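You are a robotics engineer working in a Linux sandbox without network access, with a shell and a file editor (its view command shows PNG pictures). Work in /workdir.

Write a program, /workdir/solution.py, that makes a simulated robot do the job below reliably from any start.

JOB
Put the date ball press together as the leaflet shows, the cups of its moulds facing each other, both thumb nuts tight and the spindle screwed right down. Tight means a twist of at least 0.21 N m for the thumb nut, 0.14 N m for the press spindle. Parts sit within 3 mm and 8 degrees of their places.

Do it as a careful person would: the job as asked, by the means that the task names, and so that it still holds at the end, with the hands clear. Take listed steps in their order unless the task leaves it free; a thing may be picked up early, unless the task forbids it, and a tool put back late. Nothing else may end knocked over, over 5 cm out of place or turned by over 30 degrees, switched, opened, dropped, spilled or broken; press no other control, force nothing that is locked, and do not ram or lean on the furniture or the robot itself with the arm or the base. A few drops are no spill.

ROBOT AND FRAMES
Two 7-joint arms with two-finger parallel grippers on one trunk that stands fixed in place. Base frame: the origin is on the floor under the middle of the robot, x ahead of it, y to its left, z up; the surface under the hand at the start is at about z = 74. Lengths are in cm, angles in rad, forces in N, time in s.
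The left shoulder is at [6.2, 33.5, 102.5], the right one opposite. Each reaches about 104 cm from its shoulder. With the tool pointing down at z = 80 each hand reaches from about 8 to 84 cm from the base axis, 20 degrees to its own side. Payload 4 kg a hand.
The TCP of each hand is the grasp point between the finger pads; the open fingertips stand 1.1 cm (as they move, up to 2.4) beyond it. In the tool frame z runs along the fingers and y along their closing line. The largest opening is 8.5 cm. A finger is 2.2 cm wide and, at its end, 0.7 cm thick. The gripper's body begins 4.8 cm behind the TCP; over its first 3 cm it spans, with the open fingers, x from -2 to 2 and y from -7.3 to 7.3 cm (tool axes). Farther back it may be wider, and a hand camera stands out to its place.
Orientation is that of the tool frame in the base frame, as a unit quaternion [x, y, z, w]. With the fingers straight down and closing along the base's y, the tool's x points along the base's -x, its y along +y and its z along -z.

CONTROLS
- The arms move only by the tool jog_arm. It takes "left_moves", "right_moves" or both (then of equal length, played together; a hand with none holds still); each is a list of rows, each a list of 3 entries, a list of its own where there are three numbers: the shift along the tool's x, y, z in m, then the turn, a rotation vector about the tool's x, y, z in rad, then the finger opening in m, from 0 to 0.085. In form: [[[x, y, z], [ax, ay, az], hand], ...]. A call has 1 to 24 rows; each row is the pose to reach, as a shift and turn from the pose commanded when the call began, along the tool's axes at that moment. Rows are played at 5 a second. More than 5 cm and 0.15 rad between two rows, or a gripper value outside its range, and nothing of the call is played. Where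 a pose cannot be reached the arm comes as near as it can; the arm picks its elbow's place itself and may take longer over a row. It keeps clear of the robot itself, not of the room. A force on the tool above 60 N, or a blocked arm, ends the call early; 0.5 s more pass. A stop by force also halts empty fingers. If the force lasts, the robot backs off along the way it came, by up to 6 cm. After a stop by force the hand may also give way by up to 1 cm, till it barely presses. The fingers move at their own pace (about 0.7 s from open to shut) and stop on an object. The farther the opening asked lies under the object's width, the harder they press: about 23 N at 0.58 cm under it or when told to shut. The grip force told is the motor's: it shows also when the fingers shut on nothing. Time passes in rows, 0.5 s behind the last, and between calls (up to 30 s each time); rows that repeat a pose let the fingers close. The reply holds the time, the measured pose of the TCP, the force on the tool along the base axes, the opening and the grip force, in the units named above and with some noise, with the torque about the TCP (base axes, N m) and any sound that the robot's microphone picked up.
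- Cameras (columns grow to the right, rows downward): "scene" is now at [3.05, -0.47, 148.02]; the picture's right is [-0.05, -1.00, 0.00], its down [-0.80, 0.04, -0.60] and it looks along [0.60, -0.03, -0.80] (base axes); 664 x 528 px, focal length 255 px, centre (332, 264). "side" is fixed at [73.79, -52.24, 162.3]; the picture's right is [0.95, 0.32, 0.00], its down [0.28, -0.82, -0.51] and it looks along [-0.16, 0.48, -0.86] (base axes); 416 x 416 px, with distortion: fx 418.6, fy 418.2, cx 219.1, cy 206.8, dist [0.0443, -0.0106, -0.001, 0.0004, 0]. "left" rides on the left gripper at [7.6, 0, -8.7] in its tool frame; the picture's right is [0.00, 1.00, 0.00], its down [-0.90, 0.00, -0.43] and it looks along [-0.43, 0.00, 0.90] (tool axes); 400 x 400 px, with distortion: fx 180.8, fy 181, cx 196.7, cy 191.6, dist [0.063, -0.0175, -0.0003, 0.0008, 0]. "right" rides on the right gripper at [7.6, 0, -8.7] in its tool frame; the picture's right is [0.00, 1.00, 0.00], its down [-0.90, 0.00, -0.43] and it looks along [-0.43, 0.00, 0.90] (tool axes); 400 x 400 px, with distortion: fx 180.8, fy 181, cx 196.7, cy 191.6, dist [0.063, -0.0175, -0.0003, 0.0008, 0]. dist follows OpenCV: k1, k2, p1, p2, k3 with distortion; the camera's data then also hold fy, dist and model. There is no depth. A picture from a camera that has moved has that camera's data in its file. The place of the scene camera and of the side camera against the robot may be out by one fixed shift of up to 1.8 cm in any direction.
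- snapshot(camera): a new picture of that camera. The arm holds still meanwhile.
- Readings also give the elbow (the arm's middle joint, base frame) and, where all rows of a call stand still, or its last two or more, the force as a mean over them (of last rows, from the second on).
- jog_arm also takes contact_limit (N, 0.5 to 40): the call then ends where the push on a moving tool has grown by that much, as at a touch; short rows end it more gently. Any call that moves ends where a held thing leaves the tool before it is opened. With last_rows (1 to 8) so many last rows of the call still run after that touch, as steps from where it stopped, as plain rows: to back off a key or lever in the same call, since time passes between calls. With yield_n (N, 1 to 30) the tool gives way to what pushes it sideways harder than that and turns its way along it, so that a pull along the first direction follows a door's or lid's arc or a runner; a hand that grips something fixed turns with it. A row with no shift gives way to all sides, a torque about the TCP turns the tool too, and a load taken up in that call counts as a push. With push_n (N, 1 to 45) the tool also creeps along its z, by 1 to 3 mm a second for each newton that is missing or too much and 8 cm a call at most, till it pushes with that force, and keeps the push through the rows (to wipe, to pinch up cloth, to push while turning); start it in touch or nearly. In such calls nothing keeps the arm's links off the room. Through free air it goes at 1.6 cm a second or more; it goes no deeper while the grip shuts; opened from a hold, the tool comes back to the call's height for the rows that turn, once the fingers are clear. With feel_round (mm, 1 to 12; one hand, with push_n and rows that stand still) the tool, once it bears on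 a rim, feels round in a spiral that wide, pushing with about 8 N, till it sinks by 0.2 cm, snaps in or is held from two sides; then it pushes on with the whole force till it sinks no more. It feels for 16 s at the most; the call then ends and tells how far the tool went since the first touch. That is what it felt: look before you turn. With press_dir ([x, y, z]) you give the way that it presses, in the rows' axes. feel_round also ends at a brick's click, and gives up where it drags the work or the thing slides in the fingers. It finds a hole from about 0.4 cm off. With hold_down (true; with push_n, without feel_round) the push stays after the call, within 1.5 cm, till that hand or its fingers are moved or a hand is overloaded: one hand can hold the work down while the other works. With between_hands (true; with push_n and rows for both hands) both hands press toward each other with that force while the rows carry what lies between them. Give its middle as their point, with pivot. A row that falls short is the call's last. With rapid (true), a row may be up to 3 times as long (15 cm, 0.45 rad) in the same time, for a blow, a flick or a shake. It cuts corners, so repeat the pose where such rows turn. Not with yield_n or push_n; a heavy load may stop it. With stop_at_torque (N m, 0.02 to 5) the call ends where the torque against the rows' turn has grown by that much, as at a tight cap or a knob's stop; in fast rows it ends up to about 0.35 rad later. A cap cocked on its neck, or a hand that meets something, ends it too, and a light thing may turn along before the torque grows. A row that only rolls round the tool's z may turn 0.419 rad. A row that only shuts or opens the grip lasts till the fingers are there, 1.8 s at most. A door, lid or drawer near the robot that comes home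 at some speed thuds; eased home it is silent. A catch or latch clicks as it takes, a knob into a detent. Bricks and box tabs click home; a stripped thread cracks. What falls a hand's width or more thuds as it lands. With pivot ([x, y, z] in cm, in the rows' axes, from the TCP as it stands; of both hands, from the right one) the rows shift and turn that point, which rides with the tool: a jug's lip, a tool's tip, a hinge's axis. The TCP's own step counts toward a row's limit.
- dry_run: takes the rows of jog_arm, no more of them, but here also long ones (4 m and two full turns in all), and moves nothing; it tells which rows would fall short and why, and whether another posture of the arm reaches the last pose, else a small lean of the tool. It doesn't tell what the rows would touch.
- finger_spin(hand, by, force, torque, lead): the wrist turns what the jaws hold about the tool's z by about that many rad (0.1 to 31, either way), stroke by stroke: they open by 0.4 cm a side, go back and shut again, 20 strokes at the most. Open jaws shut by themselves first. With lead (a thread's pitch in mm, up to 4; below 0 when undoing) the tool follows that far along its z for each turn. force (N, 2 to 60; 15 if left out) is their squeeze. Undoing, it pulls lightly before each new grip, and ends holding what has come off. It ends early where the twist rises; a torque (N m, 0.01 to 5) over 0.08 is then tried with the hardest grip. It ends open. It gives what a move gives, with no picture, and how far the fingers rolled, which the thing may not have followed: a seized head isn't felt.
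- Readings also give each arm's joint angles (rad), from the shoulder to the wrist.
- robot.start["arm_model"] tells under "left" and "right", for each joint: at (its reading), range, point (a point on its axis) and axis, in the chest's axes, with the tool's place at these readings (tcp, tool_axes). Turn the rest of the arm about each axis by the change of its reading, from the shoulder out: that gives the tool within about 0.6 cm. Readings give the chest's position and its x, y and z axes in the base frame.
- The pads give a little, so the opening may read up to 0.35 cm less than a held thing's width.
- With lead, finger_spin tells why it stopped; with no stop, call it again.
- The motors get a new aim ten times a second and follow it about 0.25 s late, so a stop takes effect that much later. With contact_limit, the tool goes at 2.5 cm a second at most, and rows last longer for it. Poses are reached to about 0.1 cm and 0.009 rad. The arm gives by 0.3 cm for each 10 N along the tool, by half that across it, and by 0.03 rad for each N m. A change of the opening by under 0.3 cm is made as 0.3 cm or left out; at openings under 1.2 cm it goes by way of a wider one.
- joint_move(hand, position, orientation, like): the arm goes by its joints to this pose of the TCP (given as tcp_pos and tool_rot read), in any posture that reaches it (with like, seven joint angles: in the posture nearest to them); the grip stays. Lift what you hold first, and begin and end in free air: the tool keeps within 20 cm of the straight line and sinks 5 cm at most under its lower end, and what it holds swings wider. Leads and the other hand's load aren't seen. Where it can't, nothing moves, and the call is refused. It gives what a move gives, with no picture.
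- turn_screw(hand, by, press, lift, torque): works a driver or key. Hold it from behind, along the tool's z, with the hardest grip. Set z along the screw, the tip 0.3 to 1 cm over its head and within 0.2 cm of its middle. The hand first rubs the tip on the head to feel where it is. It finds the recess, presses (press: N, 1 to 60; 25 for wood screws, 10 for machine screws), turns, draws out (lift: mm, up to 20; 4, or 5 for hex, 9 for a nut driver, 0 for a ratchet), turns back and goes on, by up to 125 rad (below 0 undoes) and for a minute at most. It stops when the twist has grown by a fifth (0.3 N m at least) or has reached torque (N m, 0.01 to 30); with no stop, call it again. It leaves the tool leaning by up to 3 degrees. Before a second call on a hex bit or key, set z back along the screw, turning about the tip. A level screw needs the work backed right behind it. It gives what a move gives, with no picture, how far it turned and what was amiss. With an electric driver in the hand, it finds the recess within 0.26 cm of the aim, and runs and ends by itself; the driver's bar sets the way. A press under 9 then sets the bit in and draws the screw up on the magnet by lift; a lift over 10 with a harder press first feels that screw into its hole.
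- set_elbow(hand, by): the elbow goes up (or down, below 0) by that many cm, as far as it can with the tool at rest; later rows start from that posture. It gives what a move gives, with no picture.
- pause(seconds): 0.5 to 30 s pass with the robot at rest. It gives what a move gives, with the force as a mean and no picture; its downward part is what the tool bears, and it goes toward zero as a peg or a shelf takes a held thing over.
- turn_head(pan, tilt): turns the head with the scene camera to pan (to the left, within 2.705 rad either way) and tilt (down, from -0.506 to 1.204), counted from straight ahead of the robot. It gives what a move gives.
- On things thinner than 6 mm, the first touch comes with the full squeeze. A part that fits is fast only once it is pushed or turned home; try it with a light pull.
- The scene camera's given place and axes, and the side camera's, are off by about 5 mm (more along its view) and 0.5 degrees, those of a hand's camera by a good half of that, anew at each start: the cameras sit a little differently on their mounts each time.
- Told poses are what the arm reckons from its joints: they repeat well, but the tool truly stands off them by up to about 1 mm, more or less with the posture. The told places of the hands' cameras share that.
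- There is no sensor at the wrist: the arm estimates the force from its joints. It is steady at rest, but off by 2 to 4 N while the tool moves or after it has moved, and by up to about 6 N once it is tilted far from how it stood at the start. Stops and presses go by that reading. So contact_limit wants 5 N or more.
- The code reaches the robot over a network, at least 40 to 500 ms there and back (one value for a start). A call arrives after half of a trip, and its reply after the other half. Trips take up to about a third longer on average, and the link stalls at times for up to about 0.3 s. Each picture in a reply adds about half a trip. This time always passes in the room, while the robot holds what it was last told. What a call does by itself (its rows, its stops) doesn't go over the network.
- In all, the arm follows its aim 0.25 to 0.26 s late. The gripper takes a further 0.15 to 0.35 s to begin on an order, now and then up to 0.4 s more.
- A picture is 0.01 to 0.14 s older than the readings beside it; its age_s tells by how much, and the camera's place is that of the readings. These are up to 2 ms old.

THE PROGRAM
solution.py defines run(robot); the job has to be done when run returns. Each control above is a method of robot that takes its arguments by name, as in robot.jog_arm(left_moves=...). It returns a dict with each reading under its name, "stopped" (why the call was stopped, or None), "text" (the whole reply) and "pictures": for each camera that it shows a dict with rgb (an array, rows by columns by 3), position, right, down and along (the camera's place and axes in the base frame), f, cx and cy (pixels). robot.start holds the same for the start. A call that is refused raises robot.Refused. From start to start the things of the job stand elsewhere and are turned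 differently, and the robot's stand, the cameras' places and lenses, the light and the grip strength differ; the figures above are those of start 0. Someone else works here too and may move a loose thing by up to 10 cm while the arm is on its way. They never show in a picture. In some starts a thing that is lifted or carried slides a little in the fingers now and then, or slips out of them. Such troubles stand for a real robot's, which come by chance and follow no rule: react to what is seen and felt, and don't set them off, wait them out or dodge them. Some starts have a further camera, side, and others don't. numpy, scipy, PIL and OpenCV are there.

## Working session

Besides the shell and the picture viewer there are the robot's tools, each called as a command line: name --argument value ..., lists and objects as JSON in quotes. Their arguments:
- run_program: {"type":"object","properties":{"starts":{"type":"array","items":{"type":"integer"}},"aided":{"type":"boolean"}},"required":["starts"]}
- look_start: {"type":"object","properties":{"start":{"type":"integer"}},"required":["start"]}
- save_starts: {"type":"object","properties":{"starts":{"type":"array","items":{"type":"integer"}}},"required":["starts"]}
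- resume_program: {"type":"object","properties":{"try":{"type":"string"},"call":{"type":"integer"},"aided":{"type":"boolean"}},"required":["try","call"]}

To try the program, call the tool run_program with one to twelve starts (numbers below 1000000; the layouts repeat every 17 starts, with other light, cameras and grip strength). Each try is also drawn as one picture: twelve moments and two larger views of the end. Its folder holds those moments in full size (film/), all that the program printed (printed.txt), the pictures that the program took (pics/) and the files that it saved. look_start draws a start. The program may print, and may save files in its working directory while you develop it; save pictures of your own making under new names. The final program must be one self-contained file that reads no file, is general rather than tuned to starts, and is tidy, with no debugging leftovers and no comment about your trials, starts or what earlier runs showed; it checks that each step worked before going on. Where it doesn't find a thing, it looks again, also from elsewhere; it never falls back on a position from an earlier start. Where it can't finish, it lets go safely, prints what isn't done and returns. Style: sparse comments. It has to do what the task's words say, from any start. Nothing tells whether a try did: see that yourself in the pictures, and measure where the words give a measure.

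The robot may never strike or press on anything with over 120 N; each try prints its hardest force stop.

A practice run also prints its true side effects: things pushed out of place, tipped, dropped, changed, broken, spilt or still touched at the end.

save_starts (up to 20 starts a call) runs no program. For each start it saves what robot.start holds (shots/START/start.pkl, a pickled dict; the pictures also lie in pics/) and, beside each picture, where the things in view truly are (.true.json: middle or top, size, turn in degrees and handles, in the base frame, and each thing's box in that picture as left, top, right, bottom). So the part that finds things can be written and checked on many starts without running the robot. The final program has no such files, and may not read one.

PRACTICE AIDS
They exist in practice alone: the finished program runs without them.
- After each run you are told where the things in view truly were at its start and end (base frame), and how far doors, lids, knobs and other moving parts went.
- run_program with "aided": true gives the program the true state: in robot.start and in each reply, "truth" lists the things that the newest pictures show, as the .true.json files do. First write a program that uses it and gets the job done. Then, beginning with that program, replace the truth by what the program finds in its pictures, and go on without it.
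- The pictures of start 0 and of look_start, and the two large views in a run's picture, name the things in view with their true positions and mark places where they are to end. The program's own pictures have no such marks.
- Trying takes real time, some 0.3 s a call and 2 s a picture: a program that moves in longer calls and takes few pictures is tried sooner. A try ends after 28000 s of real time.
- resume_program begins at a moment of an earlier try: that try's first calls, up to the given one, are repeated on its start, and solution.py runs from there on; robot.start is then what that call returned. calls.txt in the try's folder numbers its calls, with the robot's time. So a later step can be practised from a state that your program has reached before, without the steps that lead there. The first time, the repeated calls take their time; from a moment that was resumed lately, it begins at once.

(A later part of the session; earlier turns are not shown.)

```bash
cd /workdir; cat dev/src/a_*.py dev/src/b_*.py dev/src/c_*.py
```

```text
"""Assembles the date ball press. Lengths are in cm, in the base frame unless named otherwise."""
from contextlib import suppress
from functools import cached_property, lru_cache
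from typing import NamedTuple

import cv2
import numpy as np
from scipy import ndimage
from scipy.linalg import block_diag
from scipy.spatial.transform import Rotation

X, Y, UP = np.eye(3)
TABLE = 74.0
rad = np.radians


class Trouble(Exception):
    """A step went wrong; it may be tried again."""


class OutOfReach(Trouble):
    """An arm could not make a move."""


class Lost(Exception):
    """A thing is nowhere to be seen."""


# ---------------------------------------------------------------- geometry

def unit(v):
    v = np.asarray(v, float)
    return v / np.maximum(np.linalg.norm(v, axis=-1, keepdims=True), 1e-12)


def turn(w):
    return Rotation.from_rotvec(w).as_matrix()


def turn_between(a, b):
    axis = np.cross(a, b)
    if np.linalg.norm(axis) < 1e-9:
        axis = np.cross(a, X if abs(a[0]) < 0.9 else Y)
    return turn(unit(axis) * angle(a, b))


def ramp(value, zero, one):
    return np.clip((value - zero) / (one - zero), 0, 1)


def steps(first, last, spacing):
    """The middles of equal pieces of an interval."""
    n = max(1, round(abs(last - first) / spacing))
    return first + (np.arange(n) + 0.5) * (last - first) / n


def grid(*ranges):
    return np.stack(np.meshgrid(*ranges, indexing="ij"), -1).reshape(-1, len(ranges)).astype(float)


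def angle(a, b):
    return float(np.arccos(np.clip(unit(a) @ unit(b), -1, 1)))


def wrapped(yaw):
    """The least turn that has the same effect on a thing whose two ends are alike."""
    return (yaw + np.pi / 2) % np.pi - np.pi / 2


def heading(yaw):
    return np.array([np.cos(yaw), np.sin(yaw), 0.0])


def pointing_down(yaw, pitch=0.0):
    """Tool axes; the camera looks along the yaw, and a positive pitch raises it."""
    return turn(yaw * UP) @ np.diag([-1.0, 1.0, -1.0]) @ turn(pitch * Y)


class Pose:
    def __init__(self, p=(0, 0, 0), R=np.eye(3)):
        self.p, self.R = np.array(p, float), np.array(R, float)

    def __call__(self, points):
        return np.asarray(points, float) @ self.R.T + self.p

    def __matmul__(self, other):
        return Pose(self(other.p), self.R @ other.R)

    def __add__(self, shift):
        return Pose(self.p + shift, self.R)

    def back(self, distance):
        return self + -distance * self.axis

    @property
    def inverse(self):
        return Pose(-self.R.T @ self.p, self.R.T)

    @property
    def axis(self):
        return self.R[:, 2]

    @property
    def yaw(self):
        return float(np.arctan2(self.R[1, 0], self.R[0, 0]))

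    @property
    def tilt(self):
        return angle(self.axis, UP)

    def nudged(self, step):
        return Pose(self.p + step[:3], turn(step[3:]) @ self.R)

    def step_to(self, other):
        return np.r_[other.p - self.p, Rotation.from_matrix(other.R @ self.R.T).as_rotvec()]

    def distance(self, other):
        return float(np.linalg.norm(other.p - self.p))


def level(x, y, z, yaw=0.0):
    return Pose([x, y, z], turn(yaw * UP))


# ---------------------------------------------------------------- shapes

# A solid is a row: middle (3), axes (9), half sizes (3), and 1 for a cylinder about its z or 0 for a box.
def solid(middle, size, is_round=False, R=np.eye(3)):
    return np.r_[middle, np.ravel(R), np.asarray(size) / 2, is_round][None]


def moved(solids, pose):
    axes = (pose.R @ solids[:, 3:12].reshape(-1, 3, 3)).reshape(-1, 9)
    return np.c_[pose(solids[:, :3]), axes, solids[:, 12:]]


def grown(solids, by):
    return solids + np.r_[np.zeros(12), by * np.ones(3), 0]


def corners(solids):
    box = grid([-1, 0, 1], [-1, 0, 1], [-1, 1])
    disc = np.c_[unit(box[:, :2]), box[:, 2]]
    local = np.where(solids[:, 15, None, None] > 0, disc, box) * solids[:, None, 12:15]
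    return (local @ solids[:, 3:12].reshape(-1, 3, 3).transpose(0, 2, 1) + solids[:, None, :3]).reshape(-1, 3)


def within(points, solids):
    """The points in the frame of each solid: solids by points by 3."""
    return (points[None] - solids[:, None, :3]) @ solids[:, 3:12].reshape(-1, 3, 3)


def distances(points, solids):
    """Signed distance from each point to the nearest solid."""
    local, is_round = within(points, solids), solids[:, 15] > 0
    out = np.abs(local) - solids[:, None, 12:15]
    out[is_round, :, 0] = np.hypot(local[is_round, :, 0], local[is_round, :, 1]) - solids[is_round, 12:13]
    out[is_round, :, 1] = -1e3
    return (np.linalg.norm(np.maximum(out, 0), axis=2) + np.minimum(out.max(2), 0)).min(0, initial=1e3)


def hidden(points, eye, solids):
    """Which points lie behind a solid, seen from the eye."""
    start, half, is_round = within(eye[None], solids), solids[:, None, 12:15], solids[:, 15] > 0
    ray = within(points, solids) - start + 1e-9
    near, far = (-np.sign(ray) * half - start) / ray, (np.sign(ray) * half - start) / ray
    near, far = near.max(2), far.min(2)
    s, d = start[is_round, :, :2], ray[is_round, :, :2]
    a, b = (d * d).sum(2), (s * d).sum(2)
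    root = np.sqrt(np.maximum(b * b - a * ((s * s).sum(2) - half[is_round, :, 0] ** 2), 0))
    near[is_round] = np.maximum(near[is_round], (-b - root) / a)
    far[is_round] = np.minimum(far[is_round], (-b + root) / a)
    return (np.maximum(near, 0) < np.minimum(far, 1)).any(0)


COLOURS = GREY, BRASS, ORANGE, GREEN, WOOD, BLACK, SPECK = range(7)


class Shape:
    """Solids, edge points (place, tangent, outward, radius of a rounded edge, weight) and coloured skin points."""

    def __init__(self, spacing=0.5, coiled=False):
        self.spacing, self.coiled = spacing, coiled
        self.solids, self.cores = np.zeros((0, 16)), np.zeros((0, 16))
        self.edges, self.skin = np.zeros((0, 11)), np.zeros((0, 4))

    def _edge(self, points, tangents, weight, outward=(0, 0, 0), radius=0.0):
        rows = np.zeros((len(points), 11))
        rows[:, :3], rows[:, 3:6], rows[:, 6:] = points, unit(tangents), [*outward, radius, weight]
        self.edges = np.vstack([self.edges, rows])

    def _body(self, body, skin, colour, shrink=0.06):
        self.solids, self.cores = np.vstack([self.solids, body]), np.vstack([self.cores, grown(body, np.negative(shrink))])
        if colour is not None:
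            self.skin = np.vstack([self.skin, np.c_[skin, np.full(len(skin), colour)]])
        return self

    def line(self, a, b, weight=1.0, outward=(0, 0, 0), radius=0.0):
        a, b = np.array(a, float), np.array(b, float)
        along = steps(0, 1, self.spacing / np.linalg.norm(b - a))
        for r in {radius, -radius}:
            self._edge(a + along[:, None] * (b - a), b - a, weight, outward, r)
        return self

    def ring(self, x, z, diameter, weight=1.0, y=0.0, lobes=0.0, wire=0.0):
        t = steps(0, 2 * np.pi, min(2 * min(self.spacing, 0.5) / diameter, 0.4))
        r = diameter / 2 + lobes * (np.cos(6 * t) - 1)
        points = np.c_[x + r * np.cos(t), y + r * np.sin(t), np.full(len(t), z)]
        for radius in {wire, -wire}:
            self._edge(points, np.roll(points, -1, 0) - np.roll(points, 1, 0), weight, radius=radius)
        return self

    def box(self, length, width, low, high, colour, rounding=0.0, under=0.3):
        middle, size, skin = np.array([0, 0, (low + high) / 2]), np.array([length, width, high - low]), []
        for k, axis in enumerate(np.eye(3)):
            for corner in grid(*[[0] if i == k else [-1, 1] for i in range(3)]):
                ends = [middle + (corner + end * axis) * (size / 2 - rounding) for end in (-1, 1)]
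                self.line(*ends, 1.0 if corner[2] > 0 else under, unit(corner) * (rounding > 0), rounding)
            skin.append(middle + grid(*[[-s / 2, s / 2] if i == k else steps(-s / 2, s / 2, 2.5 * self.spacing)
                                        for i, s in enumerate(size)]))
        return self._body(solid(middle, size), np.vstack(skin), colour, 0.06 + rounding / 3)

    def cylinder(self, x, low, high, diameter, colour, top=1.0, side=1.0, bottom=1.0, y=0.0, lobes=0.0):
        r = diameter / 2 - lobes
        self.ring(x, high, diameter, top, y, lobes).ring(x, low, diameter, bottom, y, lobes)
        self.line([x, y, low], [x, y, high], side, radius=r)
        t, z = grid(steps(0, 2 * np.pi, 0.8), np.r_[low, steps(low, high, 1.2), high]).T
        reach = np.where((z == low) | (z == high), 0.68 * r, r - lobes)
        body = solid([x, y, (low + high) / 2], [diameter, diameter, high - low], True)
        return self._body(body, np.c_[x + reach * np.cos(t), y + reach * np.sin(t), z], colour, [0.06 + 2 * lobes] * 2 + [0.06 + lobes])

    def add(self, other, pose):
        e = other.edges
        edges = np.c_[pose(e[:, :3]), e[:, 3:6] @ pose.R.T, e[:, 6:9] @ pose.R.T, e[:, 9], e[:, 10] * (not other.coiled)]
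        self.edges = np.vstack([self.edges, edges])
        self.skin = np.vstack([self.skin, np.c_[pose(other.skin[:, :3]), other.skin[:, 3]]])
        self.solids = np.vstack([self.solids, moved(other.solids, pose)])
        self.cores = np.vstack([self.cores, moved(other.cores, pose)])
        return self

    def depth(self, R):
        """How far the shape reaches below its origin when turned by R."""
        return float(-(np.vstack([self.edges[:, :3], corners(self.solids)]) @ R[2]).min())


POST, STUD_TOP, SHOULDER, PLATE = 7.8, 12.3, 9.8, 1.8


def base_shape():
    shape = Shape(0.7).box(22, 10, 0, PLATE, GREEN, rounding=0.3, under=1.0)
    for x in (-POST, POST):
        shape.cylinder(x, PLATE, SHOULDER, 1.2, None, top=0.3, side=0.2, bottom=0.0)
        shape.cylinder(x, SHOULDER, STUD_TOP, 0.8, None, top=0.6, side=0.6, bottom=0.0)
    return shape


def plate_shape(width, thickness, hole, colour, cups=0):
    """A mould or the bar; cups is the side (1 top, -1 underside) that has them."""
    shape = Shape(0.7).box(18.8, width, -thickness / 2, thickness / 2, colour)
    for x, side in grid([-POST, POST], [-1, 1]):
        shape.ring(x, side * thickness / 2, hole)
    for x in (-4, 0, 4) if cups else ():
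        shape.ring(x, cups * thickness / 2, 3.4)
    return shape


def spring_shape():
    shape = Shape(0.3, coiled=True).cylinder(0, -1.2, 1.2, 1.75, SPECK, top=0.6, side=0.3, bottom=0.6)
    for z in steps(-1.1, 1.1, 0.25):
        shape.ring(0, z, 1.75)
    return shape.ring(0, 1.2, 1.25, 0.6).ring(0, -1.2, 1.25, 0.6)


def spring_outline():
    shape = Shape(0.2).cylinder(0, -1.0, 1.0, 1.45, GREY, top=0, side=0, bottom=0)
    return shape.line(-1.09 * UP, 1.09 * UP, 0.35, radius=0.91).ring(0, -1.09, 1.6, wire=0.11).ring(0, 1.09, 1.6, wire=0.11)


def nut_shape():
    shape = Shape(0.35).cylinder(0, -0.5, 0.5, 2.8, BRASS, side=0.7, bottom=0.7)
    return shape.cylinder(0, -1.0, -0.5, 1.6, BRASS, top=0.2).ring(0, 0.5, 0.85, 0.7).ring(0, -1.0, 0.85, 0.7)


def spindle_shape():
    shape = Shape(0.45).cylinder(0, -0.7, 0.7, 4.6, BLACK, top=0.8, side=0.5, bottom=0.8, lobes=0.16)
    shape.cylinder(0, -1.3, -0.7, 1.9, BLACK, top=0.0, side=0.5, bottom=0.5)
    return shape.cylinder(0, -5.9, -1.3, 1.0, GREY, top=0.0, side=1.5)


def peg_board_shape():
    shape = Shape(1.2).box(25, 17, 0, 1, WOOD).add(HOLDER, level(-7.5, 0, 0))
    for y in (-4, 4):
        shape.cylinder(8, 1, 2.2, 0.9, None, top=0.3, side=0.0, bottom=0.0, y=y)
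    return shape


def leaflet_shape():
    sheet = Shape(1.5).box(29.7, 42, -0.4, 0, GREY, under=0.0)
    return Shape().add(sheet, Pose([7.1, 0, 13.3], turn(-rad(62) * Y)))


HOLDER = Shape(0.35).cylinder(0, 1, 3.2, 3.1, WOOD, top=0.7, side=0.3, bottom=0.2).ring(0, 3.2, 1.2, 2.0)
SHAPES = {
    "leaflet": leaflet_shape(),
    "mould board": Shape(1.2).box(25, 22, 0, 1, WOOD),
    "peg board": peg_board_shape(),
    "holder": HOLDER,
    "base": base_shape(),
    "lower mould": plate_shape(5, 2.2, 1.33, GREY, cups=1),
    "upper mould": plate_shape(5, 2.2, 1.33, ORANGE, cups=-1).cylinder(0, 1.1, 1.4, 2.4, GREY, side=0, bottom=0),
    "bar": plate_shape(3, 1.2, 0.9, GREY).cylinder(0, 0.6, 1.6, 2.4, BRASS, side=0.5, bottom=0.3).ring(0, 1.6, 1.15, 0.5),
    "spindle": spindle_shape(),
    "nut": nut_shape(),
    "spring": spring_shape(),
}
# A spring is found by its coils, but checked by its outline.
OUTLINES = {**SHAPES, "spring": spring_outline()}


def tip_length(gap):
    return -3.25 + np.sqrt(5.7 ** 2 - (gap / 2 - 0.52) ** 2)


@lru_cache(maxsize=64)
def hand_solids(gap):
    """In the tool frame: twelve solids of the fingers and palm, then the body, camera and wrist."""
    inner, tip = gap / 2, tip_length(gap)
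    rows = []
    for side in (-1, 1):
        for depth, y0, y1, z0, z1 in ((2.2, inner, inner + 0.75, tip - 0.8, tip),
                                      (2.2, inner, inner + 1.3, tip - 3.8, tip - 0.8),
                                      (2.6, inner + 0.3, inner + 2.0, tip - 5.0, tip - 3.6),
                                      (2.6, inner + 1.0, inner + 3.0, tip - 9.0, tip - 4.3)):
            rows.append(solid([0, side * (y0 + y1) / 2, (z0 + z1) / 2], [depth, y1 - y0, z1 - z0]))
        a, b = np.array([0, side * 1.3, -7.5]), np.array([0, side * (inner + 0.7), tip - 4.4])
        rows.append(solid((a + b) / 2, [3.9, 1.3, np.linalg.norm(b - a)], R=turn_between(UP, b - a)))
    rows += [solid([0, 0, -6.3], [1.8, 4.4, 3]),
             solid([0, 0, -7.7], [4, 8.6, 4.6]),
             solid([0, 0, -12.5], [7.6, 7.6, 9], True),
             solid([-4.5, 0, -10.15], [2.2, 3.5, 4.5]),
             solid([3, 0, -15], [9, 9, 4]),
             solid([0, 0, -27], [9.4, 9.4, 20], True),
             solid([7.97, 0, -9.9], [2.3, 2.3, 3.1], R=turn(-0.46 * Y))]
    return np.vstack(rows)


# ---------------------------------------------------------------- vision

class Camera:
    """A hand camera; its mount is the correction to the told pose."""

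    def __init__(self):
        self.mount = Pose()


class Sight:
    """What an eye sees of a shape."""

    def outline(self, shape, pose, cover):
        """The visible edge points of a shape, their pixels, their normals in the picture and their weights."""
        edges = shape.edges[shape.edges[:, 10] > 0]
        points, tangents, outward = pose(edges[:, :3]), edges[:, 3:6] @ pose.R.T, edges[:, 6:9] @ pose.R.T
        limb = unit(np.cross(tangents, points - self.eye.p)) * np.sign(edges[:, 9:10])
        points = points + limb * np.abs(edges[:, 9:10])
        keep = (limb * outward).sum(1) >= 0.7 * np.linalg.norm(outward, axis=1)
        keep[keep] = self.shows(points[keep], np.vstack([moved(shape.cores, pose), cover]))
        points, uv = points[keep], self.project(points[keep])
        along = (self.project(points + 0.05 * tangents[keep]) - uv) / 0.05
        weights = edges[keep, 10] * np.minimum(np.linalg.norm(along, axis=1) / self.scale(pose.p), 1)
        return points, uv, unit(along[:, ::-1] * [1, -1]), weights

    def patches(self, shape, pose, cover):
        """The pixels and colours of the visible skin points of a shape."""
        points = pose(shape.skin[:, :3])
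        keep = self.shows(points, np.vstack([moved(shape.cores, pose), cover]))
        return self.project(points[keep]), shape.skin[keep, 3].astype(int)


class View(Sight):
    """One picture of a hand camera, with the pose of the hand that took it."""

    def __init__(self, picture, camera, tool, gap):
        self.rgb, self.camera, self.tool = np.asarray(picture["rgb"], np.uint8), camera, tool
        axes = np.array([picture["right"], picture["down"], picture["along"]], float).T
        self.told = Pose(picture["position"], Rotation.from_matrix(axes).as_matrix())
        self.focal = np.array([picture["f"], picture.get("fy", picture["f"])], float)
        self.centre = np.array([picture["cx"], picture["cy"]], float)
        self.distortion = np.array(picture.get("dist", np.zeros(5)), float)
        self.size = np.array(self.rgb.shape[1::-1])
        self.hand = moved(grown(hand_solids(round(gap, 1))[:12], 0.15), tool)

    @property
    def eye(self):
        return self.told @ self.camera.mount

    def project(self, points):
        local = self.eye.inverse(points)
        depth = np.maximum(local[..., 2], 0.55 * np.hypot(local[..., 0], local[..., 1]) + 1e-6)
        x, y = local[..., 0] / depth, local[..., 1] / depth
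        k1, k2, p1, p2, k3 = self.distortion
        r = x * x + y * y
        gain = 1 + r * (k1 + r * (k2 + r * k3))
        bent = [x * gain + 2 * p1 * x * y + p2 * (r + 2 * x * x), y * gain + p1 * (r + 2 * y * y) + 2 * p2 * x * y]
        return np.stack(bent, -1) * self.focal + self.centre

    def slopes(self, points):
        """Pixels per cm of motion: points by 2 by 3."""
        return (self.project(points[:, None] + 0.01 * np.eye(3)) - self.project(points)[:, None]).transpose(0, 2, 1) * 100

    def scale(self, point):
        return self.focal[0] / max(self.eye.inverse(point)[2], 5.0)

    def shows(self, points, cover):
        uv = self.project(points)
        seen = ((uv > 4) & (uv < self.size - 5)).all(1)
        seen[seen] = ~hidden(points[seen], self.eye.p, np.vstack([cover, self.hand]))
        return seen

    def mask(self, solids):
        """1 where neither the solids nor the hand are in the picture."""
        mask = np.ones(self.rgb.shape[:2], np.float32)
        for row in np.vstack([solids, self.hand]):
            cv2.fillConvexPoly(mask, cv2.convexHull(self.project(corners(row[None])).astype(np.int32)), 0)
        return mask

    @cached_property
    def smooth(self):
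        return blurred(self.rgb.astype(np.float32), 0.7)

    @cached_property
    def tones(self):
        """Log brightness and two log colour ratios, all against the grey of the table."""
        red, green, blue = np.log(self.smooth + 4).transpose(2, 0, 1)
        tones = np.dstack([(red + green + blue) / 3, red - green, green - blue])
        grey = (np.hypot(tones[..., 1], tones[..., 2]) < 0.25) & (tones[..., 0] > 4.1)
        return tones - (np.median(tones[grey], axis=0) if grey.mean() > 0.05 else np.float32([4.9, 0, 0]))

    @cached_property
    def colours(self):
        light, red, yellow = self.tones.transpose(2, 0, 1)
        grey = ramp(np.hypot(red, yellow), 0.36, 0.2)
        cm = self.focal[0] / (self.eye.p[2] - TABLE)
        edges = edge_directions(self.tones, 1.5)
        tangle = blurred(np.linalg.norm(edges, axis=2), 0.7 * cm) - np.linalg.norm(blurred(edges, 0.7 * cm), axis=2)
        maps = [grey,
                ramp(yellow - red, 0.28, 0.5) * ramp(red, -0.1, 0.05),
                ramp(red, 0.32, 0.48) * ramp(yellow - red, 0.45, 0.25),
                ramp(red, -0.06, -0.18),
                ramp(red + yellow, 0.22, 0.4) * ramp(np.abs(red - 0.19), 0.24, 0.15),
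                grey * ramp(light, -0.25, -0.65),
                ramp(tangle * blurred(ramp(np.hypot(red, yellow), 0.42, 0.25), 0.4 * cm), 0.05, 0.3)]
        return (np.array(maps) * 255).astype(np.uint8)

    @cached_property
    def edge_field(self):
        return blurred(edge_directions(self.tones), 1.2)

    @cached_property
    def coil_field(self):
        light = np.log(self.rgb.astype(np.float32) + 4).mean(2)
        return blurred(edge_directions(np.dstack([2 * (light - blurred(light, 1.2)), 0 * light])), 1.2)

    def seek(self, uv, normals, reach):
        """Offset along each normal to the likeliest edge within reach (pixels), and how clear that edge is."""
        offsets = np.arange(-np.ceil(reach) - 1.5, np.ceil(reach) + 1.6, 0.5)
        across, along = normals[:, None, None], (normals[:, ::-1] * [1, -1])[:, None, None]
        at = uv[:, None, None] + offsets[:, None] * across + np.array([-1.0, 0, 1])[:, None, None] * along
        strips = sample(self.smooth, at.reshape(len(uv), -1, 2)).reshape(len(uv), 3, -1, 3).mean(1)
        change = strips[:, 2:] - strips[:, :-2]
        change = np.linalg.norm(2 * change - change.mean(2, keepdims=True), axis=2) / np.sqrt(3)
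        inner, offsets = change[:, 1:-1], offsets[2:-2]
        contrast = inner / (strips[:, 2:-2].mean(2) + 25)
        peaks = (inner >= change[:, :-2]) & (inner > change[:, 2:])
        best = (peaks * np.sqrt(np.minimum(contrast, 0.15)) * np.exp(-(offsets / reach) ** 2)).argmax(1)
        rows = np.arange(len(uv))
        before, top, after = (change[rows, best + k] for k in range(3))
        fraction = np.clip((before - after) / np.minimum(2 * (before - 2 * top + after), -1e-6), -1, 1)
        return offsets[best] + fraction / 2, peaks[rows, best] * ramp(contrast[rows, best], 0.012, 0.05)

    def pixel_index(self, uv):
        u, v = np.clip(np.rint(uv), 0, self.size - 1).astype(int).transpose(-1, *range(uv.ndim - 1))
        return v, u


def sample(image, uv):
    return cv2.remap(image, uv.astype(np.float32), None, cv2.INTER_LINEAR, borderMode=cv2.BORDER_REPLICATE)


def blurred(image, sigma):
    return cv2.GaussianBlur(image, (0, 0), sigma)


def doubled(normals):
    return np.c_[normals[:, 0] ** 2 - normals[:, 1] ** 2, 2 * normals[:, 0] * normals[:, 1]]


def thinned(uv, weights):
    """Weights by which edge points that fall together count once."""
    return weights / np.exp(-((uv[:, None] - uv) ** 2).sum(2) / 3.4).sum(1)


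def edge_directions(tones, grain=0.0):
    """Edge direction as a doubled angle, so that both polarities agree; its length saturates with contrast."""
    gx, gy = (cv2.Sobel(tones, cv2.CV_32F, *order) / 8 for order in ((1, 0), (0, 1)))
    field = np.dstack([(gx * gx - gy * gy).sum(2), 2 * (gx * gy).sum(2)])
    strength = np.sqrt((gx * gx + gy * gy).sum(2, keepdims=True))
    excess = np.maximum(strength - grain * np.median(strength), 0)
    return field / (strength ** 2 + 1e-9) * excess / (excess + 0.06)


def trust(spread, axes=np.eye(3)):
    """The weight of a prior pose that may be off by these shifts along the axes and turns about them."""
    both = np.kron(np.eye(2), axes)
    return both @ np.diag(np.asarray(spread, float) ** -2) @ both.T


NOTHING = np.zeros((0, 16))
FREE = trust([3, 3, 3, 0.6, 0.6, 0.6])
LEVEL = trust([3, 3, 0.02, 0.001, 0.001, 0.6])


def edge_equations(view, shape, pose, cover, reach):
    """Points, gradients, residuals and weights that pull a shape's outline onto the picture's edges."""
    points, uv, normals, weights = view.outline(shape, pose, cover)
    if not len(points):
        return points, points, weights, weights
    pixels = max(reach * view.scale(pose.p), 1.5)
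    offsets, clear = view.seek(uv, normals, pixels)
    gradients = (normals[:, :, None] * view.slopes(points)).sum(1)
    return points, gradients, offsets, weights * clear / (1 + (2.5 * offsets / pixels) ** 2)


def refine(shape, pose, views, cover, stiffness):
    """Fits a shape's edges to the views, held near the given pose by the stiffness."""
    prior = pose
    for reach in (0.6, 0.45, 0.3, 0.3, 0.2, 0.2):
        H, b = stiffness, stiffness @ pose.step_to(prior)
        for view in views:
            points, gradients, offsets, weights = edge_equations(view, shape, pose, cover, reach)
            J = np.c_[gradients, np.cross(points - pose.p, gradients)]
            H, b = H + J.T @ (J * weights[:, None]), b + J.T @ (weights * offsets)
        pose = pose.nudged(np.linalg.solve(H, b))
    return pose


def agreement(shape, pose, views, cover):
    """From 0 to 1, how well edges and colours bear a pose out."""
    edges, total, colours = 0.0, 0.0, []
    for view in views:
        _, uv, normals, weights = view.outline(shape, pose, cover)
        if len(uv):
            weights, (offsets, clear) = thinned(uv, weights), view.seek(uv, normals, 2.0)
            aligned = ramp((view.edge_field[view.pixel_index(uv)] * doubled(normals)).sum(1), -0.05, 0.1)
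            edges += weights @ (clear * aligned * np.exp(-(offsets / 1.3) ** 2))
            total += weights.sum()
        uv, kinds = view.patches(shape, pose, cover)
        colours += list(view.colours[(kinds, *view.pixel_index(uv))] / 255)
    return edges / max(total, 12) * float(ramp(np.mean(colours), 0.1, 0.8)) if colours else 0.0


def sweep(shape, pose, shifts, views, cover):
    """The best of many shifts of a pose, with a rough score."""
    edges, colours, total, count = np.zeros(len(shifts)), np.zeros(len(shifts)), 1e-6, 1e-6
    for view in views:
        moves = (view.project(pose.p + shifts) - view.project(pose.p))[:, None]
        _, uv, normals, weights = view.outline(shape, pose, cover)
        weights, field = thinned(uv, weights), view.coil_field if shape.coiled else view.edge_field
        edges += (field[view.pixel_index(uv + moves)] * doubled(normals)).sum(2) @ weights
        uv, kinds = view.patches(shape, pose, cover)
        colours += view.colours[(kinds, *view.pixel_index(uv + moves))].sum(1) / 255
        total, count = total + weights.sum(), count + len(uv)
    scores = edges / max(total, 12) * colours / count
    return scores.max(), pose + shifts[scores.argmax()]


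def settle(shape, guesses, shifts, views, cover, stiffness, tried=5):
    """Searches round each guess and refines the most promising; gives (agreement, pose) pairs, best first."""
    rough = sorted((sweep(shape, guess, shifts, views, cover) for guess in guesses), key=lambda r: -r[0])
    if shape.coiled:
        fine = [sweep(shape, pose, shifts / 5, views, cover) for _, pose in rough[:tried]]
        return sorted(((min(2.5 * score, 1.0), pose) for score, pose in fine), key=lambda r: -r[0])
    poses = [refine(shape, pose, views, cover, stiffness) for _, pose in rough[:tried]]
    return sorted(((agreement(shape, pose, views, cover), pose) for pose in poses), key=lambda r: -r[0])


def calibrate(shape, pose, views, cover):
    """Fits the mount of the views' camera together with the pose of the level shape that they show."""
    camera, prior = views[0].camera, pose
    stiffness = block_diag(LEVEL / 9, trust([0.2, 0.2, 0.2, 0.004, 0.004, 0.004]))
    for reach in (0.8, 0.8, 0.6, 0.5, 0.4, 0.3, 0.2, 0.2, 0.15, 0.15):
        H, b = stiffness, stiffness @ np.r_[pose.step_to(prior), camera.mount.step_to(Pose())]
        for view in views:
            points, gradients, offsets, weights = edge_equations(view, shape, pose, cover, reach)
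            J = np.c_[gradients, np.cross(points - pose.p, gradients),
                      -gradients @ view.told.R, -np.cross(points - view.eye.p, gradients) @ view.told.R]
            H, b = H + J.T @ (J * weights[:, None]) / 4, b + J.T @ (weights * offsets) / 4
        step = np.linalg.solve(H, b)
        pose, camera.mount = pose.nudged(step[:6]), camera.mount.nudged(step[6:])
    return pose


class Overhead(Sight):
    CELL = 0.25
    eye = Pose([0, 0, 1000])

    def project(self, points):
        return points[..., :2] / self.CELL

    def scale(self, point):
        return 1 / self.CELL

    def shows(self, points, cover):
        return ~hidden(points, self.eye.p, cover)


class Plan(Overhead):
    """Edges and colours of several views, laid onto a level plane."""

    def __init__(self, views, region, height, cover):
        self.corner = np.array(region[0], float)
        nx, ny = np.ceil((np.array(region[1]) - self.corner) / (4 * self.CELL)).astype(int)
        points = np.c_[self.corner + (4 * grid(range(ny), range(nx))[:, ::-1] + 1.5) * self.CELL, np.full(nx * ny, height)]
        self.edges, self.colours, total = 0, 0, 1e-9
        for view in views:
            ray = view.eye.p - points
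            weight = (unit(ray)[:, 2] ** 2 * 25 / np.linalg.norm(ray, axis=1)) ** 3
            coarse = np.c_[view.project(points), weight].reshape(ny, nx, 3).astype(np.float32)
            fine = cv2.resize(coarse, None, fx=4, fy=4)
            uv = fine[..., :2]
            weight = (fine[..., 2] * ((uv > 3) & (uv < view.size - 4)).all(2) * sample(view.mask(cover), uv))[..., None]
            self.edges = self.edges + weight * edge_directions(sample(view.tones, uv))
            self.colours = self.colours + weight * np.dstack([sample(c, uv) for c in view.colours])
            total = total + weight
        self.edges = blurred(self.edges / total, 1.0)
        self.colours /= 255 * total

    @staticmethod
    def gather(image, uv, weights):
        half = int(np.abs(uv).max()) + 1
        kernel = np.zeros((2 * half + 1,) * 2, np.float32)
        np.add.at(kernel, tuple(np.rint(uv[:, ::-1] + half).astype(int).T), weights)
        return cv2.filter2D(image, -1, kernel, borderType=cv2.BORDER_CONSTANT)

    def match(self, shape, R):
        """For each cell, how much it looks like the shape in this attitude."""
        _, uv, normals, weights = self.outline(shape, Pose(R=R), NOTHING)
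        kernels = doubled(normals).T * weights / weights.sum()
        score = np.maximum(sum(self.gather(self.edges[..., k], uv, kernels[k]) for k in range(2)), 0)
        uv, kinds = self.patches(shape, Pose(R=R), NOTHING)
        for kind in set(kinds):
            chosen = uv[kinds == kind]
            share = self.gather(self.colours[..., kind], chosen, 1 / len(chosen))
            score *= (0.03 + np.maximum(share, 0)) ** (1 / len(set(kinds)))
        return score

    def peaks(self, shape, attitudes, count):
        """The likeliest places of a shape: score, (x, y) and attitude."""
        best, which = np.zeros(self.edges.shape[:2], np.float32), np.zeros(self.edges.shape[:2], int)
        for k, R in enumerate(attitudes):
            score = self.match(shape, R)
            which[score > best] = k
            best = np.maximum(best, score)
        cells = np.argwhere((best == ndimage.maximum_filter(best, 13)) & (best > 0.01))
        cells = sorted(map(tuple, cells), key=lambda cell: -best[cell])[:count]
        return [(best[cell], self.corner + np.array(cell[::-1]) * self.CELL, attitudes[which[cell]]) for cell in cells]
```

```bash
cd /workdir; cat dev/src/d_*.py dev/src/f_*.py
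```

```text
# ---------------------------------------------------------------- the things on the table

PLATES = ("lower mould", "upper mould", "bar")
BOARDS = ("mould board", "peg board")
SMALL = ("nut", "spring")
LOOSE = PLATES + SMALL + ("spindle",)
WORK_AREA, WHOLE_TABLE = ((34, -58), (90, 58)), ((29, -68), (91, 64))
SPINDLE_AT_REST = 95
CONVINCING = {"base": 0.3, "lower mould": 0.56, "upper mould": 0.56, "bar": 0.37, "spindle": 0.33, "nut": 0.25, "spring": 0.28}


def spun(R, first, last, spacing):
    return [turn(rad(yaw) * UP) @ R for yaw in np.arange(first, last, spacing)]


def tipped(degrees, about=Y):
    return turn(rad(degrees) * about)


def square(half, spacing, heights=(0,)):
    return grid(steps(-half, half, spacing), steps(-half, half, spacing), heights)


def round_about(point, reach):
    return point[:2] - reach, point[:2] + reach


def rests(kind, upset):
    """The ways a thing may lie, each at all its yaws; upset adds those that only a fall brings about."""
    if kind in BOARDS:
        return [spun(np.eye(3), -32, 33, 4)]
    if kind == "spindle":
        return [spun(np.eye(3), 0, 60, 20), spun(tipped(SPINDLE_AT_REST), 0, 360, 12)] + [spun(tipped(180), 0, 60, 20)] * upset
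    if kind in SMALL:
        return [[np.eye(3)] + spun(tipped(90), 0, 180, 30)]
    ways = [spun(np.eye(3), 0, 180, 5)]
    if upset and kind in PLATES:
        ways += [spun(tipped(90, X), 0, 360, 5), spun(tipped(180, X), 0, 180, 5)]
    return ways


def attitudes(kind, R):
    """Steady and leaning attitudes to try for a thing that looks like R from above."""
    if kind == "spring":
        return [np.eye(3)] + spun(tipped(90), 0, 180, 6), spun(tipped(30), 0, 360, 36) + spun(tipped(62), 0, 360, 24)
    if kind == "nut":
        leaning = [M for t in (18, 36, 54, 72, 115, 140, 162) for M in spun(tipped(t), 0, 360, 24 / np.sin(rad(t)))]
        return [np.eye(3), tipped(180)] + spun(tipped(90), 0, 360, 18), leaning
    if kind == "spindle":
        steady = [R @ turn(phase * UP) for phase in (0, 0.35, 0.7)]
        return steady, [turn(lean * np.cross(UP, R[:, 2])) @ M for lean in (-0.3, 0, 0.2) for M in steady]
    if kind in PLATES:
        return [R], [R @ tipped(roll, X) @ tipped(pitch) for roll, pitch in grid([-16, 0, 16], [-6, 0, 6])]
    return [R], []


class Thing:
    def __init__(self, kind, pose=Pose()):
        self.kind, self.pose, self.shape = kind, pose, SHAPES[kind]
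        self.upset, self.failed_grasps = False, []

    @property
    def solids(self):
        return moved(self.shape.solids, self.pose)

    @property
    def outline(self):
        return self.shape if self.kind == "base" else OUTLINES[self.kind]

    @property
    def points(self):
        return self.pose(self.shape.edges[:, :3])

    @property
    def is_on_edge(self):
        return self.kind in PLATES and abs(self.pose.axis[2]) < 0.5

    def credit(self, pose):
        """Falls with each grasp that has failed at this place."""
        return 0.88 ** sum(tool.distance(pose) < 4 for tool in self.failed_grasps)

    def resting(self, xy, R, floor):
        return Pose([*xy[:2], floor + self.shape.depth(R)], R)


class Scene:
    def __init__(self):
        self.things = []

    def all(self, *kinds):
        return [thing for thing in self.things if thing.kind in kinds]

    def others(self, *but):
        return [thing for thing in self.things if thing not in but]

    def solids(self, *but):
        return np.vstack([NOTHING] + [thing.solids for thing in self.others(*but)])

    def cover(self, *but):
        return grown(self.solids(*but), -0.1)

    def room(self, solids, *but):
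        """How far some solids keep from the table and the boards, and how far from the other things."""
        points = corners(solids)
        low, high, gaps = points.min(0) - 3, points.max(0) + 3, [points[:, 2].min() - TABLE, 3.0]
        for thing in self.others(*but):
            theirs = thing.points
            if (theirs.min(0) < high).all() and (theirs.max(0) > low).all():
                theirs = theirs[((theirs > low) & (theirs < high)).all(1)]
                gap = min(distances(points, thing.solids).min(), distances(theirs, solids).min(initial=3))
                gaps[thing.kind not in BOARDS] = min(gaps[thing.kind not in BOARDS], gap)
        return gaps

    def floors(self, point, *but):
        """The heights of the broad surfaces at and round a point."""
        solids, heights = self.solids(*but, *self.all("leaflet")), np.arange(TABLE + 0.05, TABLE + 13, 0.1)
        columns = grid(point[0] + 0.7 * np.arange(-1, 2), point[1] + 0.7 * np.arange(-1, 2), heights)
        inside = distances(columns, solids[solids[:, 15] == 0]).reshape(9, -1) < 0
        return set(np.round(np.where(inside, heights + 0.05, TABLE).max(1), 1))

    def candidates(self, thing, views, region, count, floor=TABLE + 0.5):
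        """Scores and rough poses of what looks like the thing from above, likeliest first."""
        solids, found = self.solids(thing), []
        tops = corners(solids).reshape(len(solids), 18, 3)[..., 2].max(1, initial=0)
        for ways in rests(thing.kind, thing.upset):
            top = np.median(Overhead().outline(thing.shape, thing.resting([0, 0], ways[0], floor), NOTHING)[0][:, 2])
            plan = Plan(views, region, top, grown(solids[tops > floor + 0.9], 0.45))
            found += [(score, thing.resting(xy, R, floor)) for score, xy, R in plan.peaks(thing.shape, ways, count)]
        return sorted(found, key=lambda f: -f[0])[:count]

    def fit(self, thing, pose, views):
        """The agreement and the exact pose of a thing that is about at this pose."""
        shape, cover = thing.shape, self.cover(thing)
        views = sorted(views, key=lambda v: v.eye.distance(pose) + 50 * ~v.shows(pose.p[None] + UP, NOTHING)[0])[:4]
        if thing.kind not in LOOSE:
            return settle(shape, [level(*pose.p[:2], TABLE, pose.yaw)], square(1.5, 0.25), views, cover, LEVEL)[0]
        floors = self.floors(pose.p, thing) if self.all(*BOARDS) else {TABLE, TABLE + 1}
        steady, leaning = attitudes(thing.kind, pose.R)
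        guesses = [thing.resting(pose.p, R, floor) for R in steady for floor in floors]
        fits = settle(shape, guesses, square(1.5, 0.25), views, cover, LEVEL)
        guesses = [thing.resting(pose.p, R, min(floors)) for R in leaning]
        for quality, fitted in settle(shape, guesses, square(1.5, 0.25, (0, 0.5, 1)), views, cover, FREE):
            points = fitted(shape.edges[:, :3])
            propped = distances(points[points[:, 2] > points[:, 2].min() + 0.6], cover).min(initial=1) < 0.5
            likely = propped or thing.kind not in SMALL
            if thing.kind in PLATES or fitted.tilt > rad(13):
                fits.append((quality * (0.92 - 0.1 * shape.coiled if likely else 0.7), fitted))
        quality, pose = max(fits, key=lambda f: f[0])
        if thing.upset and thing.kind in PLATES:
            # Of the two sides, the one that explains more edges is up.
            over = settle(shape, [pose @ Pose(R=tipped(180, X))], square(0.3, 0.15), views, cover, FREE * 9)[0]
            quality, pose = max((quality, pose), over,
                                key=lambda f: f[0] * sum(view.outline(shape, f[1], cover)[3].sum() for view in views) ** 0.4)
        if shape.coiled:
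            outlined = settle(thing.outline, [pose], square(0.3, 0.1), views, cover, trust([0.3, 0.3, 0.05, 0.05, 0.05, 0.1]))[0][0]
            quality = np.sqrt(max(quality, 0) * outlined)
        overlap = -distances(pose(shape.edges[:, :3]), self.solids(*self.all(*BOARDS, *SMALL))).min()
        return quality * (0.4 if thing.kind in SMALL and overlap > 0.35 else 1), pose

    def search(self, thing, views, region, count=1, floor=TABLE + 0.5):
        """The best finds as agreement and pose, at least 2 cm apart."""
        rough, found = self.candidates(thing, views, region, count + 2, floor), []
        fits = [(score, *self.fit(thing, pose, views)) for score, pose in rough if score > 0.6 * rough[:count][-1][0]]
        for _, quality, pose in sorted(fits, key=lambda f: -f[0] ** (2 if thing.shape.coiled else 0.5) * f[1]):
            if all(pose.distance(other) > 2 for _, other in found):
                found.append((quality, pose))
        return found[:count]

    def suspects(self, thing, views, region):
        """Poses that a lost thing may have, on the table or on top of something."""
        low, high = self.search(thing, views, region, 4), []
        for other in self.all("base", *PLATES) if thing.upset else ():
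            for box in other.solids[other.solids[:, 15] == 0] if other is not thing else ():
                high += self.search(thing, views, round_about(box, 13), 1, corners(box[None])[:, 2].max())
        finds = low + sorted(high, key=lambda f: -f[0])[:2]
        return [pose for quality, pose in finds if quality > 0.4 * CONVINCING[thing.kind]]

    def take_stock(self, views):
        """Finds everything, the large things first, so that they explain their part of the pictures."""
        guesses = [level(x, y, TABLE, rad(yaw)) for x, y, yaw in grid(range(74, 95, 5), range(-25, 26, 5), (-7, 0, 7))]
        self.things = [Thing("leaflet", settle(SHAPES["leaflet"], guesses, square(2.5, 0.5), views, NOTHING, LEVEL)[0][1])]
        for kind, count in ("base", 1), ("upper mould", 1), ("lower mould", 1), ("bar", 1), ("spindle", 1), ("nut", 2):
            self.things += [Thing(kind, pose) for _, pose in self.search(Thing(kind), views, WORK_AREA, count)]
        first, second = (self.search(Thing(kind), views, WORK_AREA, 3) for kind in BOARDS)
        pairs = [(p + q, a, b) for p, a in first for q, b in second if a.distance(b) > 17]
        if pairs:
            self.things += map(Thing, BOARDS, max(pairs, key=lambda pair: pair[0])[1:])
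        self.things += [Thing("spring", pose) for _, pose in self.search(Thing("spring"), views, WORK_AREA, 2)]

    def refresh(self, views, target):
        """Corrects the poses of the boards under a target and of the things next to it."""
        for thing in sorted(self.others(target), key=lambda other: other.kind not in BOARDS):
            near = distances(target.points, thing.solids).min() < 7
            if near and min(view.shows(thing.points, self.cover(thing)).mean() for view in views) > 0.3:
                quality, pose = self.fit(thing, thing.pose, views)
                if quality > CONVINCING.get(thing.kind, 0.4):
                    thing.pose = pose


# ---------------------------------------------------------------- choosing a grasp

class Grip(NamedTuple):
    """Something to hold a thing by. The fingers close along the frame's y, or across its z if it is round."""
    frame: Pose
    width: float
    reaches: tuple  # how far the fingertips may go past the frame's origin, best first
    is_round: bool
    pitches: tuple = ()  # the least, the best and the greatest pitch of the hand that allow mounting


def plate_grips(width, thickness, reaches, pitches):
    on_edge = [Grip(Pose([2.6, 0, 0], tipped(roll, X)), thickness, (0.0,), False) for roll in (-90, 90)]
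    return [Grip(Pose(), width, reaches, False, pitches), Grip(Pose(R=tipped(180, X)), width, reaches, False)] + on_edge


GRIPS = {
    "lower mould": plate_grips(5.0, 2.2, (0.5, 0.1, -0.3), (3, 6, 6)),
    "upper mould": plate_grips(5.0, 2.2, (0.5, 0.1, -0.3), (-12, 0, 15)),
    "bar": plate_grips(3.0, 1.2, (0.3, 0.05, -0.2), (-12, 0, 18)) + [Grip(Pose([0, 0, 1.2]), 2.4, (0.3, 0.1), True)],
    "spindle": [Grip(Pose(), 4.55, (1.1, 0.7), True, (-30, 0, 70)), Grip(Pose(-4.2 * UP), 1.0, (0.8,), True)],
    "nut": [Grip(Pose(), 2.7, (0.55, 0.3), True, (-30, 0, 70))],
    "spring": [Grip(Pose(R=tipped(flip)), 1.8, (0.55, 0.3), True, (-30, 0, 70)) for flip in (0, 180)],
}
BACK, DRAG, DRAG_GAP = 6.0, 4.0, 1.3


class Grasp(NamedTuple):
    cost: float
    tool: Pose
    grip: Grip
    direct: bool
    opening: float = 0.0


def ways_to_hold(thing):
    """Grasps that come from above; the cheap ones are upright both in taking and in mounting."""
    for grip in GRIPS[thing.kind]:
        frame = thing.pose @ grip.frame
        turns = (grid(range(0, 360, 15), range(-175, 181, 5), [0]) if grip.is_round
                 else grid([0, 180], range(-18, 19, 3), [0, -4, 4, -8, 8, -14, 14]))
        axes = frame.R @ Rotation.from_euler("ZYX", turns * [1, -1, 1] + [180, 0, 180], degrees=True).as_matrix()
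        _, slopes, leans = np.degrees(np.arccos(np.clip(-axes[:, 2], -1, 1))).T
        slopes = np.abs(slopes - 90)
        for k in np.flatnonzero((leans < 56) & (slopes < 28)):
            _, pitch, roll = turns[k]
            direct = bool(grip.pitches) and grip.pitches[0] <= pitch <= grip.pitches[2]
            cost = 2 * (leans[k] / 45) ** 2 + slopes[k] / 40 + abs(roll) / 8
            if direct:
                cost += (pitch / (45 if pitch > 0 else 25)) ** 2 + 0.4 * (pitch != grip.pitches[1])
            else:
                cost += 9 + (max(abs(pitch) - 50, 0) / 40) ** 2
            for rank, reach in enumerate(grip.reaches):
                for shift in (0, -0.5, 0.5, -0.85, 0.85) if grip.is_round else (0,):
                    depth = reach + grip.width / 2 * abs(np.sin(rad(roll))) - tip_length(grip.width)
                    tool = Pose(frame.p + axes[k] @ [shift, 0, depth], axes[k])
                    yield Grasp(cost + 0.6 * rank + 2 * shift ** 2, tool, grip, direct)


def choose_grasp(arm, thing):
    """The best grasp that keeps the hand clear and that the arm can reach, or None."""
    def awkwardness(grasp):
        likeness = sum(ramp(np.trace(grasp.tool.R.T @ tool.R), 2.7, 3) for tool in thing.failed_grasps if tool.distance(thing.pose) < 4)
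        return grasp.cost + likeness + 0.25 * angle(-grasp.tool.R[:, 0], heading(arm.yaw_over(thing.pose.p) + arm.sign))

    best, least = None, np.inf
    for grasp in sorted(ways_to_hold(thing), key=awkwardness):
        if awkwardness(grasp) >= least:
            break
        if not arm.chain.in_reach(grasp.tool):
            continue
        for spare in (1.6, 0.9):
            shut, wide = (moved(hand_solids(round(grasp.grip.width + s, 1)), grasp.tool) for s in (0, spare))
            floor, others = arm.scene.room(np.vstack([shut[:12], wide]), thing)
            cost = awkwardness(grasp) + 4 * max(0.4 - floor, 0) + 2 * max(1.2 - others, 0) + (1.6 - spare) / 2
            if (min(floor, others, distances(corners(wide), thing.solids).min()) > 0.12 and cost < least
                    and arm.can_go(grasp.tool.back(BACK), grasp.tool)):
                best, least = grasp._replace(opening=grasp.grip.width + spare), cost
    return best


def ways_to_drag(arm, thing):
    """Poses of the tool on top of a thing, each with a direction that leads away from its neighbours; best first."""
    points, others, options = thing.points, arm.scene.solids(thing), []
    low, high = points[:, 2].min() + 0.3, points[:, 2].max()
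    others = others[corners(others).reshape(len(others), -1, 3)[..., 2].max(1) > low]
    crown = np.r_[points[points[:, 2] > high - 0.3, :2].mean(0), high + tip_length(DRAG_GAP)]
    for yaw, askew, ahead in grid(range(0, 360, 15), (90, -90, 0, 180), (0, 0.6, 1.1)):
        way = heading(rad(yaw))
        tool = Pose(crown + ahead * way, pointing_down(rad(yaw + askew)))
        gaps = [distances(points + share * DRAG * way, others).min() for share in (0, 0.25, 0.5, 1)]
        if min(gaps[1:]) > min(gaps[0], 0.3) and all(
                min(arm.scene.room(moved(hand_solids(DRAG_GAP), tool + share * DRAG * way), thing)) > 0.1 for share in (0, 0.5, 1)):
            options.append((min(gaps[-1], 3) + gaps[1] + (abs(askew) == 90) - ahead, tool, way))
    return [option[1:] for option in sorted(options, key=lambda option: -option[0])]
```

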